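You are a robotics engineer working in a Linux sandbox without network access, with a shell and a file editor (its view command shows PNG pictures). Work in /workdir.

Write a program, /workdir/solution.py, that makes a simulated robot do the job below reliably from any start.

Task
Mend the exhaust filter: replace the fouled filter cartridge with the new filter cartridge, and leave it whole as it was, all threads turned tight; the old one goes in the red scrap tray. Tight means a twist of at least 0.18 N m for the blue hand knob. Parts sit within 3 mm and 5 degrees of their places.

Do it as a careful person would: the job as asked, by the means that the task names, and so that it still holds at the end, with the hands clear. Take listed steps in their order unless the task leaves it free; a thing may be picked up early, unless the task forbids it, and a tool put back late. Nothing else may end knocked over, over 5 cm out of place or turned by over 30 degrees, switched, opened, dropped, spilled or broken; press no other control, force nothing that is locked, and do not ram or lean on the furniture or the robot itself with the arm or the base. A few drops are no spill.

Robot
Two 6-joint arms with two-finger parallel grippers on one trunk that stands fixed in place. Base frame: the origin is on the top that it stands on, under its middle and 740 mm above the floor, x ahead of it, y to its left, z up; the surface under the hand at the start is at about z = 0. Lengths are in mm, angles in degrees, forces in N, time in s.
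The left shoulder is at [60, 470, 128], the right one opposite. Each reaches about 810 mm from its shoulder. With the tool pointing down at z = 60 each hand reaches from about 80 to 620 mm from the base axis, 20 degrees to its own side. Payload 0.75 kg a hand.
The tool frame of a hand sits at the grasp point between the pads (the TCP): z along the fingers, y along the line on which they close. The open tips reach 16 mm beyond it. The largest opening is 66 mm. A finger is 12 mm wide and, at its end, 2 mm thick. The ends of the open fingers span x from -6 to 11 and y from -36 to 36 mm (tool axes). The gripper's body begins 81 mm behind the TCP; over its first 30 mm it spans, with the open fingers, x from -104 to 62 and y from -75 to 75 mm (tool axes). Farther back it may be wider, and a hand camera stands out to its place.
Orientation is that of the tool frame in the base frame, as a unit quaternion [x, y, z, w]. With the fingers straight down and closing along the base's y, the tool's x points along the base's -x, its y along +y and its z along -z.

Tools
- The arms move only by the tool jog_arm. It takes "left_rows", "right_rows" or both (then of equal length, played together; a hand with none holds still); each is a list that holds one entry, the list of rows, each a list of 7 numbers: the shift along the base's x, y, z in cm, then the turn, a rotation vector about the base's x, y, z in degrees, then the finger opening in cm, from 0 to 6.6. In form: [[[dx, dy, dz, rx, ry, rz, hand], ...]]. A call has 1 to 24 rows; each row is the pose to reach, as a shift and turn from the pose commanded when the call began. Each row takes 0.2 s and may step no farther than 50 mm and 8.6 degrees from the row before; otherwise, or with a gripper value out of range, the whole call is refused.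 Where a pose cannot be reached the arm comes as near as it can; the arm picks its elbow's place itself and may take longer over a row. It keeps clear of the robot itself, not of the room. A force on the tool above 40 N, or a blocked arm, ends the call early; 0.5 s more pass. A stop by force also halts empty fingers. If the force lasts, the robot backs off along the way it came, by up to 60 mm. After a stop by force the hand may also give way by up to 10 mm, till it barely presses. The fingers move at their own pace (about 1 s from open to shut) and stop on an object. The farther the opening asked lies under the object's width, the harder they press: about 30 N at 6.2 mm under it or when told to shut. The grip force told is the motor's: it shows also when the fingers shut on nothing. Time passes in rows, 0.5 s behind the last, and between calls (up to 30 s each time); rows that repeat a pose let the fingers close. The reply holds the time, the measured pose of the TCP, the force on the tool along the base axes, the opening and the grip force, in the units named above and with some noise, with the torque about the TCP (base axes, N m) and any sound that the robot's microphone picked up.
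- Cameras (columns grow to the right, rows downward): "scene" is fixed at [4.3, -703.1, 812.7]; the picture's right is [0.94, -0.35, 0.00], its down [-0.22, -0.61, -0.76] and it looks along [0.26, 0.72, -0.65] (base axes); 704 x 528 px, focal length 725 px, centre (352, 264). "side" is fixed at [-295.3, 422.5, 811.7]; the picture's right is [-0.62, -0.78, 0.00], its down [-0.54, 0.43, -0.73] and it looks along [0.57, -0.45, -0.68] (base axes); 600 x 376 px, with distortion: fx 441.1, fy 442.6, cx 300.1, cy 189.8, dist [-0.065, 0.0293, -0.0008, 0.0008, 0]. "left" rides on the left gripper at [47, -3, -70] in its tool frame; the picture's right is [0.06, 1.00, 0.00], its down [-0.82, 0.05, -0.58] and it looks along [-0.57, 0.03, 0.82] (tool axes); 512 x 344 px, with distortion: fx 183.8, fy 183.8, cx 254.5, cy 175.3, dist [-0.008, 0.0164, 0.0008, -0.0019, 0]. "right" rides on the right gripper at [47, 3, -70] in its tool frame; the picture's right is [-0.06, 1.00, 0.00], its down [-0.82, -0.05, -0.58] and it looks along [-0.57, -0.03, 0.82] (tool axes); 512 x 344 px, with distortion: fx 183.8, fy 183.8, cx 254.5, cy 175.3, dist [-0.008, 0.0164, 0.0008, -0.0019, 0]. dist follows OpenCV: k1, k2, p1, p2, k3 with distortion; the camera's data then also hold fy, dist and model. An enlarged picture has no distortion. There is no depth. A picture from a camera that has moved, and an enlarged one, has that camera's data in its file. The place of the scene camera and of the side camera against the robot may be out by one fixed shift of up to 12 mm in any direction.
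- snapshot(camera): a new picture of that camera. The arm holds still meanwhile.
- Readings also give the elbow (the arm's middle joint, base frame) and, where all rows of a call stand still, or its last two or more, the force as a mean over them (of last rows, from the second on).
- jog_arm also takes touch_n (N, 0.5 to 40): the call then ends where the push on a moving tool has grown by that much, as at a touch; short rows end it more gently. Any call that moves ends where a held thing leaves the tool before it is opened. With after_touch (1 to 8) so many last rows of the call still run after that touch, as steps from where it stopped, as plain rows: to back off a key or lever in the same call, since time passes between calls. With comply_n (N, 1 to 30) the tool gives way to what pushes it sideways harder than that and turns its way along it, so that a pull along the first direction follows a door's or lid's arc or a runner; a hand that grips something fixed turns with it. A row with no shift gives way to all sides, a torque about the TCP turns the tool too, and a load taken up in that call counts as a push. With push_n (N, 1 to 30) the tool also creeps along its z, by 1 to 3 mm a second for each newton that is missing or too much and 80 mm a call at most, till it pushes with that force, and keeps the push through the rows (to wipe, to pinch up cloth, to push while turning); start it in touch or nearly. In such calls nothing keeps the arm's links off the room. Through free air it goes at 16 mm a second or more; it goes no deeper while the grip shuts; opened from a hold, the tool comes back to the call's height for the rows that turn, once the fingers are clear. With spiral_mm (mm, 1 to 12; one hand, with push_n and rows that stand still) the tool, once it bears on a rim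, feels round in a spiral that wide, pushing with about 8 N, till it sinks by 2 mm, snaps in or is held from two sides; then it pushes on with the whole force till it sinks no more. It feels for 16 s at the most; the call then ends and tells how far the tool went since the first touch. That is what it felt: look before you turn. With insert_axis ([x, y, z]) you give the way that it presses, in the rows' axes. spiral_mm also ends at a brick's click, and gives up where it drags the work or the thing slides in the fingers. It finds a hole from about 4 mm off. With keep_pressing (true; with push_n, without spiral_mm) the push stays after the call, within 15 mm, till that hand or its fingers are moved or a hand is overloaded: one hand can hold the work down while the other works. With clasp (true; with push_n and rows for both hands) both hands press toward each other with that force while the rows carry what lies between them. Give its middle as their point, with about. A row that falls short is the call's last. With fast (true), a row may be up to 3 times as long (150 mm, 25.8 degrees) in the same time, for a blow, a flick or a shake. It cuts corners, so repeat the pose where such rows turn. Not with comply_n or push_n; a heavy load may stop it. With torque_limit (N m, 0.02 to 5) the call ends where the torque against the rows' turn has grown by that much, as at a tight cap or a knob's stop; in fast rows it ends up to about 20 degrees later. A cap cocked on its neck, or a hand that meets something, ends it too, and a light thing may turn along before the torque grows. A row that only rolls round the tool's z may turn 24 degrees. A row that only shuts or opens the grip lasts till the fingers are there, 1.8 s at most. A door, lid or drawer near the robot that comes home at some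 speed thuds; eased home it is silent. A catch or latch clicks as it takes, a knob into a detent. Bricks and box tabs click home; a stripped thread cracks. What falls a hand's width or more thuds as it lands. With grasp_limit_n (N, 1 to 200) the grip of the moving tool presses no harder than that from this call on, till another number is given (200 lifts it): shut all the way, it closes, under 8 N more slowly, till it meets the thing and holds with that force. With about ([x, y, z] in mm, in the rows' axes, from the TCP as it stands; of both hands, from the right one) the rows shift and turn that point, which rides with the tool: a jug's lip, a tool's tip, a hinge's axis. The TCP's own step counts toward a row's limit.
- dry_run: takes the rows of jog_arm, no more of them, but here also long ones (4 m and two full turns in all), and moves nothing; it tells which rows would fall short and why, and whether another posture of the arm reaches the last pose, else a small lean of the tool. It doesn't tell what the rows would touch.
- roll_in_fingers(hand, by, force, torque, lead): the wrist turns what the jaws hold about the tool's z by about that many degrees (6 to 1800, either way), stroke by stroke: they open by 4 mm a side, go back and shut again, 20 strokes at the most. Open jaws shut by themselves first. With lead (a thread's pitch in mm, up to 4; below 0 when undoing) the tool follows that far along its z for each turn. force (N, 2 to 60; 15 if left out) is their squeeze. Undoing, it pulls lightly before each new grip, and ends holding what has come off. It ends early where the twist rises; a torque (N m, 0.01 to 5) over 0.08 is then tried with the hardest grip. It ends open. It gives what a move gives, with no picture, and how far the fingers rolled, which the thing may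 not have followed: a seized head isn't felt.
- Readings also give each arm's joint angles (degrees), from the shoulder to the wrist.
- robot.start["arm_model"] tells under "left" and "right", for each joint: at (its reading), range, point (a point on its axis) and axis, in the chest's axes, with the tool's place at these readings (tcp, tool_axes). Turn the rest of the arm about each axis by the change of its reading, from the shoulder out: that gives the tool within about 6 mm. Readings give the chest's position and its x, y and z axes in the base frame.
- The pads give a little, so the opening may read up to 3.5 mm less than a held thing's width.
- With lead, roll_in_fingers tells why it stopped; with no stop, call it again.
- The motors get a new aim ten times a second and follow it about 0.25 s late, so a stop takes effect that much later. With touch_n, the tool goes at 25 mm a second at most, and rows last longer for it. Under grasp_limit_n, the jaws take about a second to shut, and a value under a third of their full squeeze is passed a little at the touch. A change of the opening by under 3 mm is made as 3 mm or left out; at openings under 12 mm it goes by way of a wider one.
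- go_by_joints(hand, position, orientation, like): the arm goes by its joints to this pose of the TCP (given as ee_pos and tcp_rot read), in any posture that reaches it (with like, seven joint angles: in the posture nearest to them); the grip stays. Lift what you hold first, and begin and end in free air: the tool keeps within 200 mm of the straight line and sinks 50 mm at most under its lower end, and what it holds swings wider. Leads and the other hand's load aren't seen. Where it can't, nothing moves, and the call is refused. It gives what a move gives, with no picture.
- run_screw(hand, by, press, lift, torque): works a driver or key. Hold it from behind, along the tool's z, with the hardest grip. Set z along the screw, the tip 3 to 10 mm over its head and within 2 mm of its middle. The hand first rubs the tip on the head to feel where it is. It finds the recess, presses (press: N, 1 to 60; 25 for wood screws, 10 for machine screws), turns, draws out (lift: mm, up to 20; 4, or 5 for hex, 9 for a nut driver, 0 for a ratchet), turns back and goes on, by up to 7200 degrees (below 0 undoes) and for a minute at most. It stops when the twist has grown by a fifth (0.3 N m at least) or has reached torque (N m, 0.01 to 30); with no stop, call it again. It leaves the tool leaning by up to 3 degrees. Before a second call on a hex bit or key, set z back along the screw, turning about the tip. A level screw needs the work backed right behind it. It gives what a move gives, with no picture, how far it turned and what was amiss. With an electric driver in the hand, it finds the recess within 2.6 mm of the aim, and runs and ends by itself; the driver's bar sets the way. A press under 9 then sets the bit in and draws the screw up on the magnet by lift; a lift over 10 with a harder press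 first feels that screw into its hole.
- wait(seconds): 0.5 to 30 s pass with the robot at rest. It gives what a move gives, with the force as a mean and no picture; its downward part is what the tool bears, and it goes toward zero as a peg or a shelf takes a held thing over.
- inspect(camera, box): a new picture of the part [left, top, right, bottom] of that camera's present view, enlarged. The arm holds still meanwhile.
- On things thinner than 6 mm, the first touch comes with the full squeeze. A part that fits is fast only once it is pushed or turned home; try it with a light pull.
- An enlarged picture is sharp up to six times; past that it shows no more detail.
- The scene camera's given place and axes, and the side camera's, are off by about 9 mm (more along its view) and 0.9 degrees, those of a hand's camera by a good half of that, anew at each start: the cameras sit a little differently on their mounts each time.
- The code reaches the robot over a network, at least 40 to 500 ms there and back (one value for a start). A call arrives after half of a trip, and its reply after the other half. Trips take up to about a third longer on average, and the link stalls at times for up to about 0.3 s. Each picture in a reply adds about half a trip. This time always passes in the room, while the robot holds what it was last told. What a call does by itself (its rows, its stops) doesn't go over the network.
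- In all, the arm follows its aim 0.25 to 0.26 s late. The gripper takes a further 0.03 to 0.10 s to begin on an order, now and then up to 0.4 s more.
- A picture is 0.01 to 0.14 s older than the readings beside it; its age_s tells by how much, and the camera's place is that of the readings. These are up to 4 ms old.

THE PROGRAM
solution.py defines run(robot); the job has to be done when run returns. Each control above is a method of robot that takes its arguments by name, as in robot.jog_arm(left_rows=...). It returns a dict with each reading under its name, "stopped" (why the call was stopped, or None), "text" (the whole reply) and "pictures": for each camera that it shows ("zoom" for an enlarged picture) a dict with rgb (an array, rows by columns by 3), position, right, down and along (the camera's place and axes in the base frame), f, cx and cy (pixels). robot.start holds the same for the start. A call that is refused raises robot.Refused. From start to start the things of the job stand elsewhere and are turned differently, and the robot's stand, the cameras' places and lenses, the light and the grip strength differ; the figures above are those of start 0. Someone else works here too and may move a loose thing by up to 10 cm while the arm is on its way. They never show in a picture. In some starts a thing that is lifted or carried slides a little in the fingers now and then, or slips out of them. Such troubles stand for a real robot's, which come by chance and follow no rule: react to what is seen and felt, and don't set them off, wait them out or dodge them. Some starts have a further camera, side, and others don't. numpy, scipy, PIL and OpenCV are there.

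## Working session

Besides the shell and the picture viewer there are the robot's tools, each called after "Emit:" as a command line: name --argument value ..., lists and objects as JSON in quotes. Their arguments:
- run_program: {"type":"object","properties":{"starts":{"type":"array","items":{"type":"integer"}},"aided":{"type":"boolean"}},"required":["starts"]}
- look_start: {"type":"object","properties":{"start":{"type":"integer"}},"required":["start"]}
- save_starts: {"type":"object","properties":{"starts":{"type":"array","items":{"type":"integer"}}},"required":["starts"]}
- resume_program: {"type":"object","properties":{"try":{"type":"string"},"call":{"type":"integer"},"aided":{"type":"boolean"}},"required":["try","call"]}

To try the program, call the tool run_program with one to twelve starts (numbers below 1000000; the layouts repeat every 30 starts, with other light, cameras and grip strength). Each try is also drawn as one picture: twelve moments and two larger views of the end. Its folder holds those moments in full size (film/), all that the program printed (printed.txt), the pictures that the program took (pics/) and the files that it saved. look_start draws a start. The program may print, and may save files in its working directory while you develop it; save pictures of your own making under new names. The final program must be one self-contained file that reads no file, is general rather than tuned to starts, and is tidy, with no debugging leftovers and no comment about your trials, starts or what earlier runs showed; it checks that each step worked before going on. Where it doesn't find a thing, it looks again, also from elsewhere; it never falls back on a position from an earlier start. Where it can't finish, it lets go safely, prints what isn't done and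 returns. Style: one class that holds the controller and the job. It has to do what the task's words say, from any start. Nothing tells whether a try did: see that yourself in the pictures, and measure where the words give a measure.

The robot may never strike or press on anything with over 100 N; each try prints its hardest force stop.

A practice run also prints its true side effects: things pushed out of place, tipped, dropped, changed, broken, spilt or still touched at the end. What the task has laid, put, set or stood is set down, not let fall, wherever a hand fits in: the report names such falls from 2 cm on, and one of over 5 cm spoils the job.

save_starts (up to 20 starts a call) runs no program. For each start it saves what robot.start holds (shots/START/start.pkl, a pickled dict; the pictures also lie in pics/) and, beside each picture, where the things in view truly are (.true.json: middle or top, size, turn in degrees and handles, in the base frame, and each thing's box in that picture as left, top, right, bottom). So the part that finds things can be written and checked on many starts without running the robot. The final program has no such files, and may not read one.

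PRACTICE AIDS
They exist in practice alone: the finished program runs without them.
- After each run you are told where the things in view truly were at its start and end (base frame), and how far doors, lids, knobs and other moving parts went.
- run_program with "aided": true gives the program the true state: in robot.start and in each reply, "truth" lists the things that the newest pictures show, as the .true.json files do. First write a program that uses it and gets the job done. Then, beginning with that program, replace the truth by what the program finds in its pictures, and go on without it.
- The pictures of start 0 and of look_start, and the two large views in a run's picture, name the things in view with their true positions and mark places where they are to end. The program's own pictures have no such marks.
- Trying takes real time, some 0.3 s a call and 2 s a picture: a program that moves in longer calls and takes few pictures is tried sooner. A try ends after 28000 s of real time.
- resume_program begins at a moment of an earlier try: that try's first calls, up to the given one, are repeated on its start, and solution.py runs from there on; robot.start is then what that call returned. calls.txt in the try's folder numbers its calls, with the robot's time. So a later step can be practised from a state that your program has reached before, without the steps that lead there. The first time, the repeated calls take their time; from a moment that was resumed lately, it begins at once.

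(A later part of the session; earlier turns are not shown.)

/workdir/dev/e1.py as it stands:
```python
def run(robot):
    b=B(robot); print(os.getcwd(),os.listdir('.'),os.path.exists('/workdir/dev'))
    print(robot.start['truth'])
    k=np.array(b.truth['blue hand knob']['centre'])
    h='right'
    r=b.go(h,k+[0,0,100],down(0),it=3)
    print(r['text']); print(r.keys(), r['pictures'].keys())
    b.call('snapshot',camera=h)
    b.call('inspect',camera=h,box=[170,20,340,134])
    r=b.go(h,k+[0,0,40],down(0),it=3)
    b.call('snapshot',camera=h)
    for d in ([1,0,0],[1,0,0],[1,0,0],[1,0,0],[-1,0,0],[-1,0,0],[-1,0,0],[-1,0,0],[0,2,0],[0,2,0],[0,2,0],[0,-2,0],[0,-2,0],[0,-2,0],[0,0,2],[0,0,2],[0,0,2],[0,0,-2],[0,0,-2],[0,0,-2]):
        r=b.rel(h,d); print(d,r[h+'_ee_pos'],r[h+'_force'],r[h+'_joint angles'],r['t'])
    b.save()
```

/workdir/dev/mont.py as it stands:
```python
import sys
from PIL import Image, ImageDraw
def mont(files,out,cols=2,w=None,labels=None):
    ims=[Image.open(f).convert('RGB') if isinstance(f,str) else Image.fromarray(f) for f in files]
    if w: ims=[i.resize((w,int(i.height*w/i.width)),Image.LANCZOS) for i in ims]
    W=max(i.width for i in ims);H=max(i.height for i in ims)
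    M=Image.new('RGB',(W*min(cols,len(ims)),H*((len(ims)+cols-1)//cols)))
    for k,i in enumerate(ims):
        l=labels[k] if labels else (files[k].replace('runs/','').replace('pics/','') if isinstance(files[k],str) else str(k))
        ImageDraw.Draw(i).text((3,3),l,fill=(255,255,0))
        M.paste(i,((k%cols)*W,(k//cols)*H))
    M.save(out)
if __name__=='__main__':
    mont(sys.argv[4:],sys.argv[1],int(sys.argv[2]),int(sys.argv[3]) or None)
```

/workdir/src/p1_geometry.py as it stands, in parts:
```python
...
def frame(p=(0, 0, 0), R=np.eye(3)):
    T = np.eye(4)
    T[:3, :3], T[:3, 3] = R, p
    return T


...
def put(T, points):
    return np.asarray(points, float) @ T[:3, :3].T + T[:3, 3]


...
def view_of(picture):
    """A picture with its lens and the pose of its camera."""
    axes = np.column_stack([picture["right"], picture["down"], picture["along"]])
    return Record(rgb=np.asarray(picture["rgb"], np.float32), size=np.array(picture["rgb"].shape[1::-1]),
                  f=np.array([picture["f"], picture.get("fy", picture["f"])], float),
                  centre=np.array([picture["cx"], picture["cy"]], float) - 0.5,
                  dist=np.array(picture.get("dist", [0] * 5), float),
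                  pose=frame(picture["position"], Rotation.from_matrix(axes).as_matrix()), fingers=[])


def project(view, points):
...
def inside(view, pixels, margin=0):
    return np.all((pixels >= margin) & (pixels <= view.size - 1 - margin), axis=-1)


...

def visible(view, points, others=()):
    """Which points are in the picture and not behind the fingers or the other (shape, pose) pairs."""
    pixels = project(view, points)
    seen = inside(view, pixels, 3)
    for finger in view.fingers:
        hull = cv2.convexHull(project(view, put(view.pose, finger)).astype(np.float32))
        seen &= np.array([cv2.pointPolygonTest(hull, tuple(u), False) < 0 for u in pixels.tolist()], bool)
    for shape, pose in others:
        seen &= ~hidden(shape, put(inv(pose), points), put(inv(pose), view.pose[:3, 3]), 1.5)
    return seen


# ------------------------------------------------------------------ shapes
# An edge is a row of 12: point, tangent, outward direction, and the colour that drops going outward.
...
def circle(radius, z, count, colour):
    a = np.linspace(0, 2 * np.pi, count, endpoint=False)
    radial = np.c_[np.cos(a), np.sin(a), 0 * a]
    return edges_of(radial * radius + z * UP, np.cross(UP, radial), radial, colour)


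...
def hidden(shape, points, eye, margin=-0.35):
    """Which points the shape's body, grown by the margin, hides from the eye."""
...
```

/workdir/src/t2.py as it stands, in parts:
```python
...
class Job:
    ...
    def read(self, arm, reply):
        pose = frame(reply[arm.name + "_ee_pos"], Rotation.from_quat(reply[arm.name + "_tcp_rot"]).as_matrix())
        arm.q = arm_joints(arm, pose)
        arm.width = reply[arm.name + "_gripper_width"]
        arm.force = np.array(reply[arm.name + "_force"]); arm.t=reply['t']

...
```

View /workdir/v/a.png

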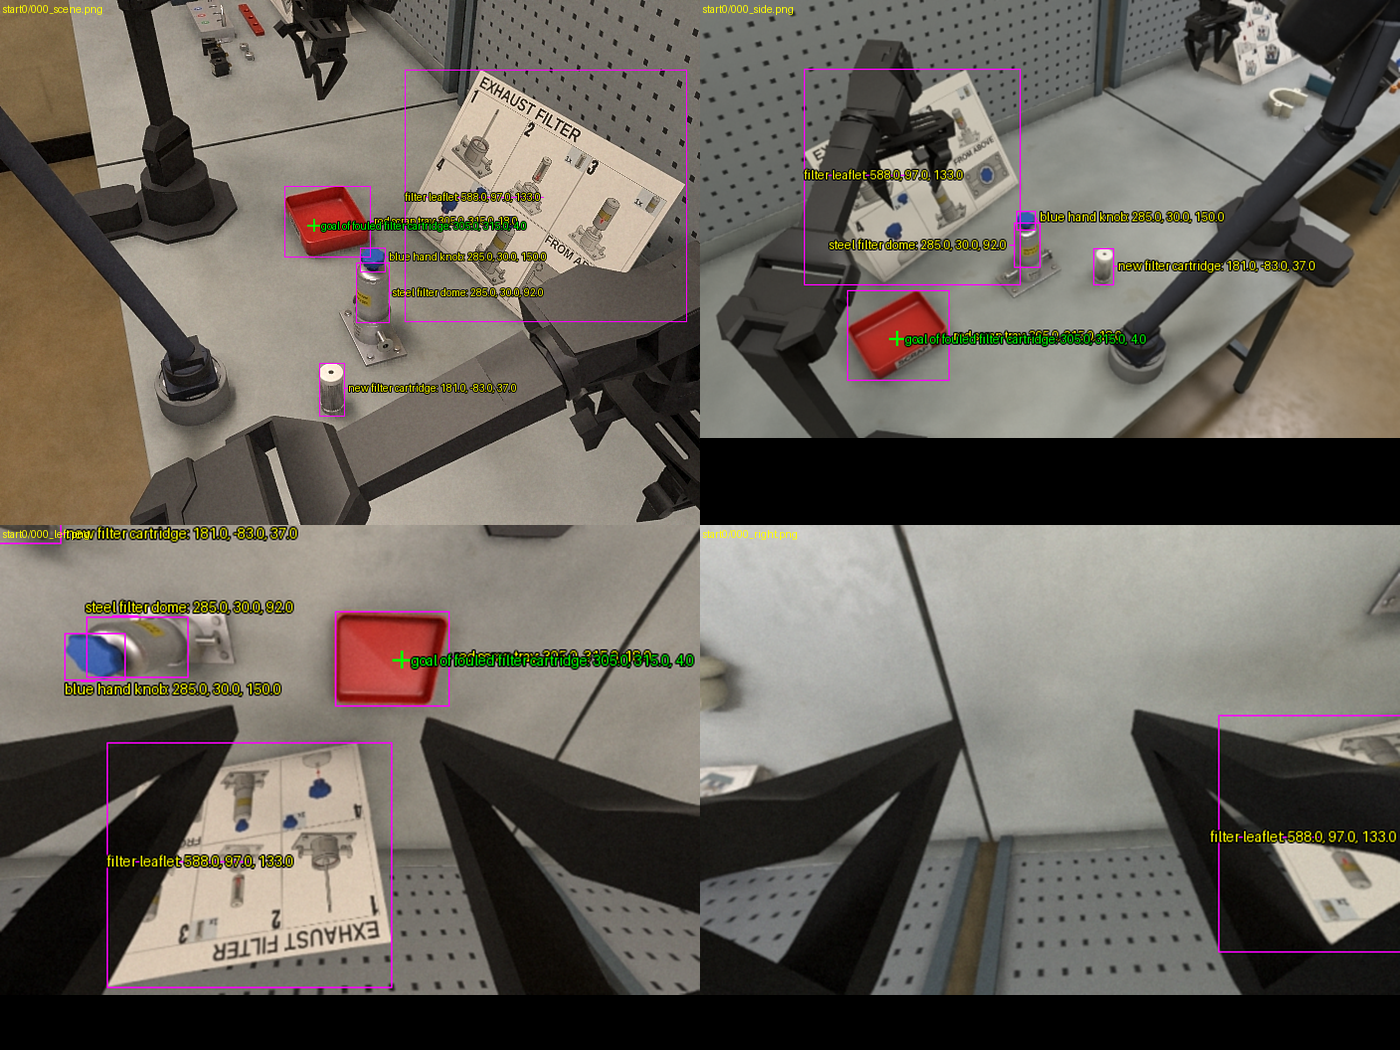

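```bash
cd /workdir; ls runs/009_start6/pics runs/010_start6/pics | grep png | tr '\n' ' '; cat runs/010_start6/calls.txt | cut -c1-150 | tail -30; cat dev/e6.py | head -70
```

```text
064_left.png 069_zoom.png 070_right.png 071_zoom.png 076_scene.png 077_zoom.png 081_right.png 082_zoom.png 083_scene.png 084_zoom.png 088_right.png 090_zoom.png 093_zoom.png 095_zoom.png 097_zoom.png 098_right.png 099_zoom.png 101_zoom.png 102_scene.png 103_zoom.png 105_zoom.png 106_left.png 107_scene.png 114_right.png 116_right.png 117_zoom.png 122_right.png 124_zoom.png 126_zoom.png 128_zoom.png 130_zoom.png 131_right.png 132_zoom.png 133_zoom.png 136_zoom.png 137_zoom.png 138_zoom.png 86 113.9 s snapshot
87 114.0 s snapshot
88 116.4 s jog_arm
89 117.9 s jog_arm
90 120.0 s jog_arm
91 120.9 s jog_arm
92 122.7 s jog_arm
93 122.7 s snapshot
94 125.1 s jog_arm
95 125.2 s snapshot
96 125.2 s inspect
97 126.4 s jog_arm
98 127.2 s jog_arm
99 129.1 s jog_arm
100 129.2 s snapshot
101 130.6 s jog_arm
102 130.6 s inspect
103 132.0 s jog_arm
104 132.0 s inspect
105 133.4 s jog_arm
106 133.4 s inspect
107 134.8 s jog_arm
108 134.9 s inspect
109 134.9 s snapshot
110 135.0 s inspect
111 135.1 s inspect
112 136.1 s jog_arm
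113 136.1 s inspect
114 136.2 s inspect
115 136.3 s inspect
def run(robot):
    b=B(robot); rng=np.random.default_rng(1)
    k=np.array(b.truth['blue hand knob']['centre']); F=np.array([k[0],k[1],0])
    h='left' if F[1]>0 else 'right'; o='left' if h=='right' else 'right'; sg=1 if o=='left' else -1
    b.go(o,[260,sg*400,300],down(0),it=1)
    P,R=b.pose(h); P=P.copy(); R=down(0); data=[]
    def mv(p,Rn,pic=False,**k):
        nonlocal P,R
        r=b.rel(h,np.array(p)-P,Rot.from_matrix(Rn@R.T).as_rotvec(degrees=True),**k); P=np.array(p,float); R=Rn
        e=dict(P=P,R=R,r=r,h=h,F=F); data.append(e)
        if pic:
            c=dict(robot.start['pictures'][h]); p0,R0=np.array(robot.start[h+'_ee_pos']),Rot.from_quat(robot.start[h+'_tcp_rot']).as_matrix()
            p1,R1=b.pose(h); M=R1@R0.T
            c['position']=p1+M@(c['position']-p0)
            for a in('right','down','along'): c[a]=M@c[a]
            e['pic']=zoom(b,h,F+[0,0,70],170,c)
    mv(F+[0,0,240],down(0),True)
    b.call('inspect',camera=h,box=[130,70,380,238])
    b.rel(h,grip=20); b.call('inspect',camera=h,box=[130,70,380,238]); b.call('snapshot',camera=h); b.rel(h,grip=66)
    for d in ([0,0,215],[0,0,190],[30,0,190],[0,0,190],[-30,0,190],[0,0,190],[0,30,190],[0,0,190],[0,-30,190],[0,0,190],[0,0,215]):
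        mv(F+d,down(0),True)
    s=1 if h=='right' else -1
    for y in (-80,0,90,180,90,0):
        mv(F+[0,0,200],down(s*y),True,astep=22 if y!=-80 else 7)
    for i in range(24):
        mv(F+[0,0,205]+rng.normal(size=3)*[4,4,8],Rot.from_rotvec(rng.normal(size=3)*.7,degrees=True).as_matrix()@down(0),hold=2*(i%2))
    pickle.dump(data,open('data.pkl','wb'))
    b.save()
```

```bash
cd /workdir; python3 dev/mont.py v/a.png 4 400 runs/009_start6/pics/{070_right,071_zoom,081_right,082_zoom,088_right,090_zoom,098_right,099_zoom}.png runs/010_start6/pics/{114_right,116_right,117_zoom,122_right,124_zoom,131_right,132_zoom,136_zoom}.png 2>&1 || ls runs/009_start6/pics
```

```text
(no output)
```

View /workdir/v/a.png

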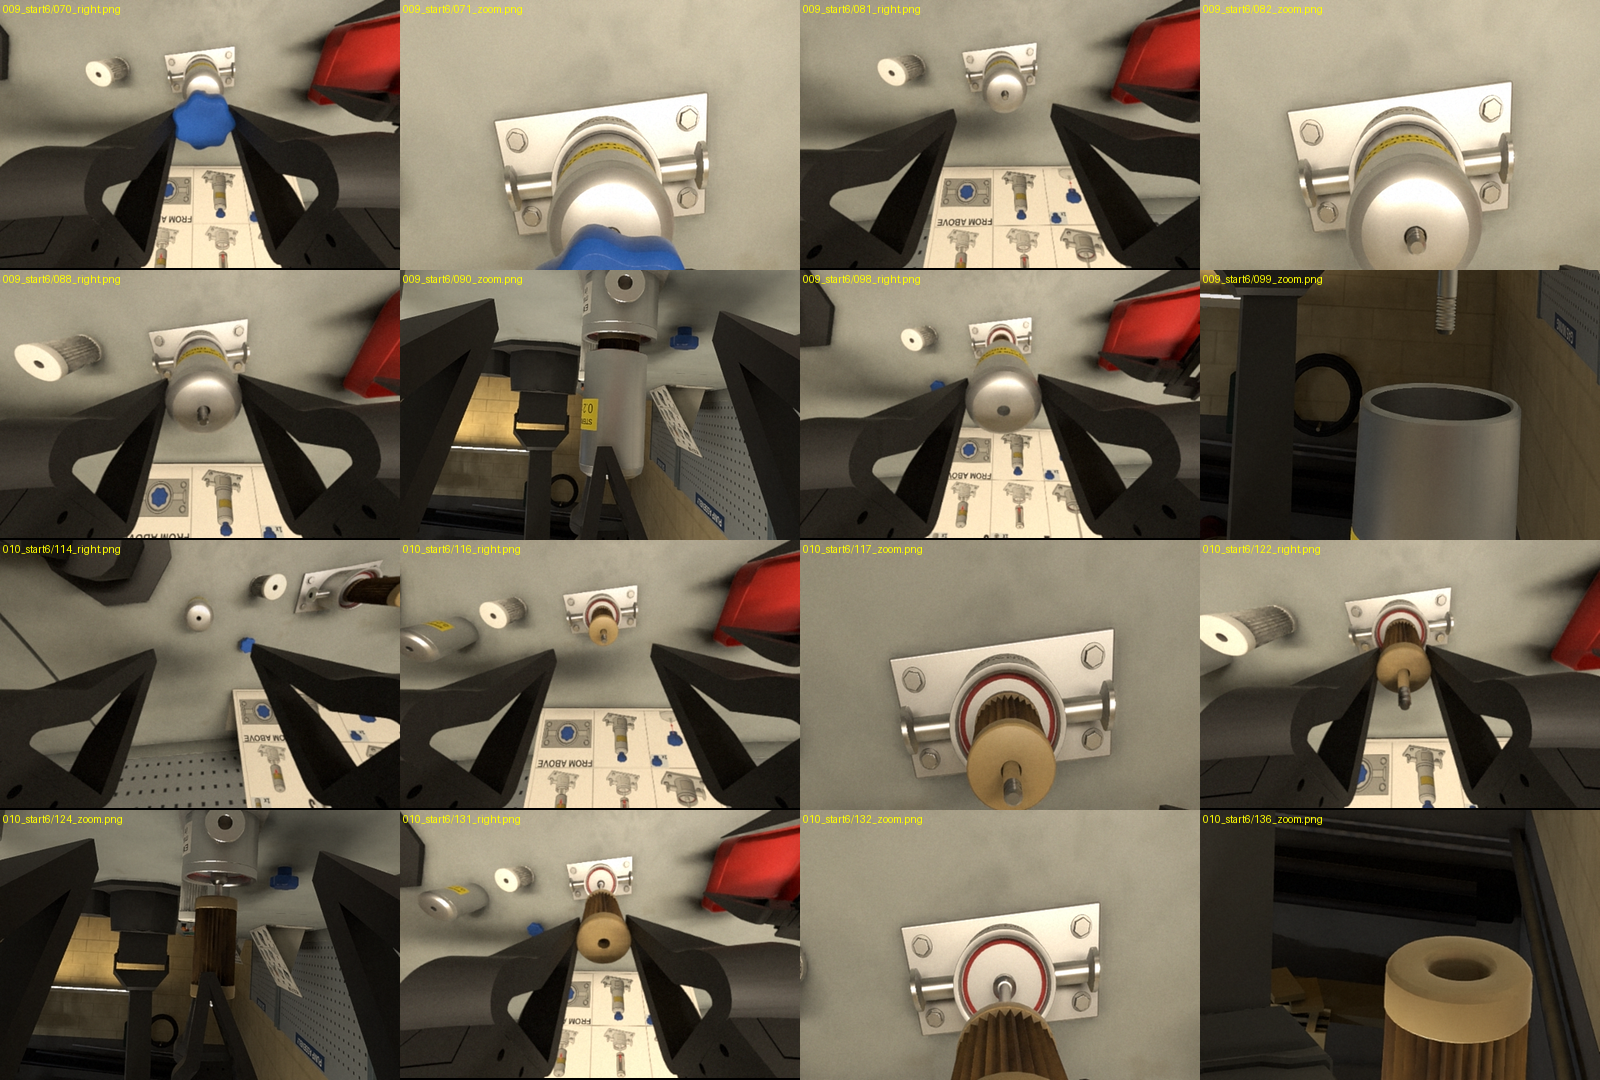

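```bash
cd /workdir; python3 - <<'E'
import re
s=open('src/p1_geometry.py').read()
s=s.replace('''pose=frame(picture["position"], Rotation.from_matrix(axes).as_matrix()), fingers=[])''','''pose=frame(picture["position"], Rotation.from_matrix(axes).as_matrix()),
                  clear=np.ones(picture["rgb"].shape[:2], np.uint8))''')
a=s.index('def visible(view'); b=s.index('# ------------------------------------------------------------------ shapes')
s=s[:a]+'''def blank(view, corners):
    """Marks the part of the picture that the solid with these corners covers."""
    cv2.fillConvexPoly(view.clear, cv2.convexHull(np.rint(project(view, corners)).astype(np.int32)), 0)


def visible(view, points, others=()):
    """Which points are in the picture and not behind the fingers or the other (shape, pose) pairs."""
    pixels = project(view, points)
    column, row = np.moveaxis(np.clip(np.rint(pixels).astype(int), 0, view.size - 1), -1, 0)
    seen = inside(view, pixels, 3) & (view.clear[row, column] > 0)
    for shape, pose in others:
        seen &= ~hidden(shape, put(inv(pose), points), put(inv(pose), view.pose[:3, 3]), 1.5)
    return seen


'''+s[b:]
open('src/p1_geometry.py','w').write(s)
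E
cat > dev/lib.py <<'E'
import json,pickle,glob,sys,time
from PIL import Image
sys.path.insert(0,'/workdir/dev')
from mont import mont
for f in ('p1_geometry','p2_parts'): exec(open('/workdir/src/%s.py'%f).read())
np.set_printoptions(precision=2,suppress=True,linewidth=170)
def load(f):
    c=json.load(open(f.replace('.png','.json'))); c['rgb']=np.array(Image.open(f).convert('RGB')); return view_of(c)
def show(v,fits=(),s=2,gain=1,pts=()):
    im=cv2.resize(np.clip(v.rgb*gain+(v.clear[...,None]==0)*np.array([0,25,50]),0,255).astype(np.uint8),None,fx=s,fy=s,interpolation=cv2.INTER_CUBIC)
    for f in fits:
        if not hasattr(f,'points'): continue
        for p,g in zip((project(v,put(f.pose,f.points))+.5)*s,f.good): cv2.circle(im,(int(p[0]),int(p[1])),1,(0,255,0) if g else (255,0,0),-1)
    for P in pts:
        for p in (project(v,P)+.5)*s: cv2.circle(im,(int(p[0]),int(p[1])),1,(255,0,255),-1)
    return im
def nominal(h):
    s=1 if h=='left' else -1
    A=np.array([[.06*s,1,0],[-.82,.05*s,-.58],[-.57,.03*s,.82]]).T
    return frame([47,-3*s,-70],Rotation.from_matrix(A).as_matrix())
E
cat > dev/h1.py <<'E'
from lib import *
def finger(side,width):
    return [(x,side*(width/2+y),z) for z,x0,x1,y1 in ((17,-7,11,4),(-60,-22,22,75)) for x in (x0,x1) for y in (-1,y1)]
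ims=[]
for f,h,w in (('shots/0/pics/000_left.png','left',66),('shots/3/pics/000_right.png','right',66),('runs/009_start6/pics/070_right.png','right',34),('runs/009_start6/pics/088_right.png','right',47),('runs/010_start6/pics/131_right.png','right',31),('shots/8/pics/000_left.png','left',66)):
    v=load('/workdir/'+f); T=v.pose@inv(nominal(h))
    for s in(-1,1): blank(v,put(T,finger(s,w)))
    ims.append(show(v,gain=1.2,pts=[put(T,[[0,s*w/2,z] for s in(-1,1) for z in (16,0,-20,-40)])]))
mont(ims,'/workdir/v/a.png',2,760)
E
cd dev; python3 h1.py; cat ../runs/009_start6/pics/070_right.json; echo; cat ../runs/009_start6/pics/071_zoom.json
```

```text
{"position": [137.5, -66.6, 285.2], "right": [0.0616, 0.9981, -0.0054], "down": [0.8171, -0.0473, 0.5745], "along": [0.5732, -0.0398, -0.8185], "f": 183.8, "cx": 254.5, "cy": 175.3, "fy": 183.8, "dist": [-0.008, 0.0164, 0.0008, -0.0019, 0], "model": "radial", "age_s": 0.019}
{"position": [137.5, -66.7, 285.1], "right": [0.0615, 0.9981, -0.0053], "down": [0.8171, -0.0473, 0.5745], "along": [0.5732, -0.0397, -0.8185], "f": 552.6, "cx": 253.7, "cy": 468.2, "age_s": 0.043}
```

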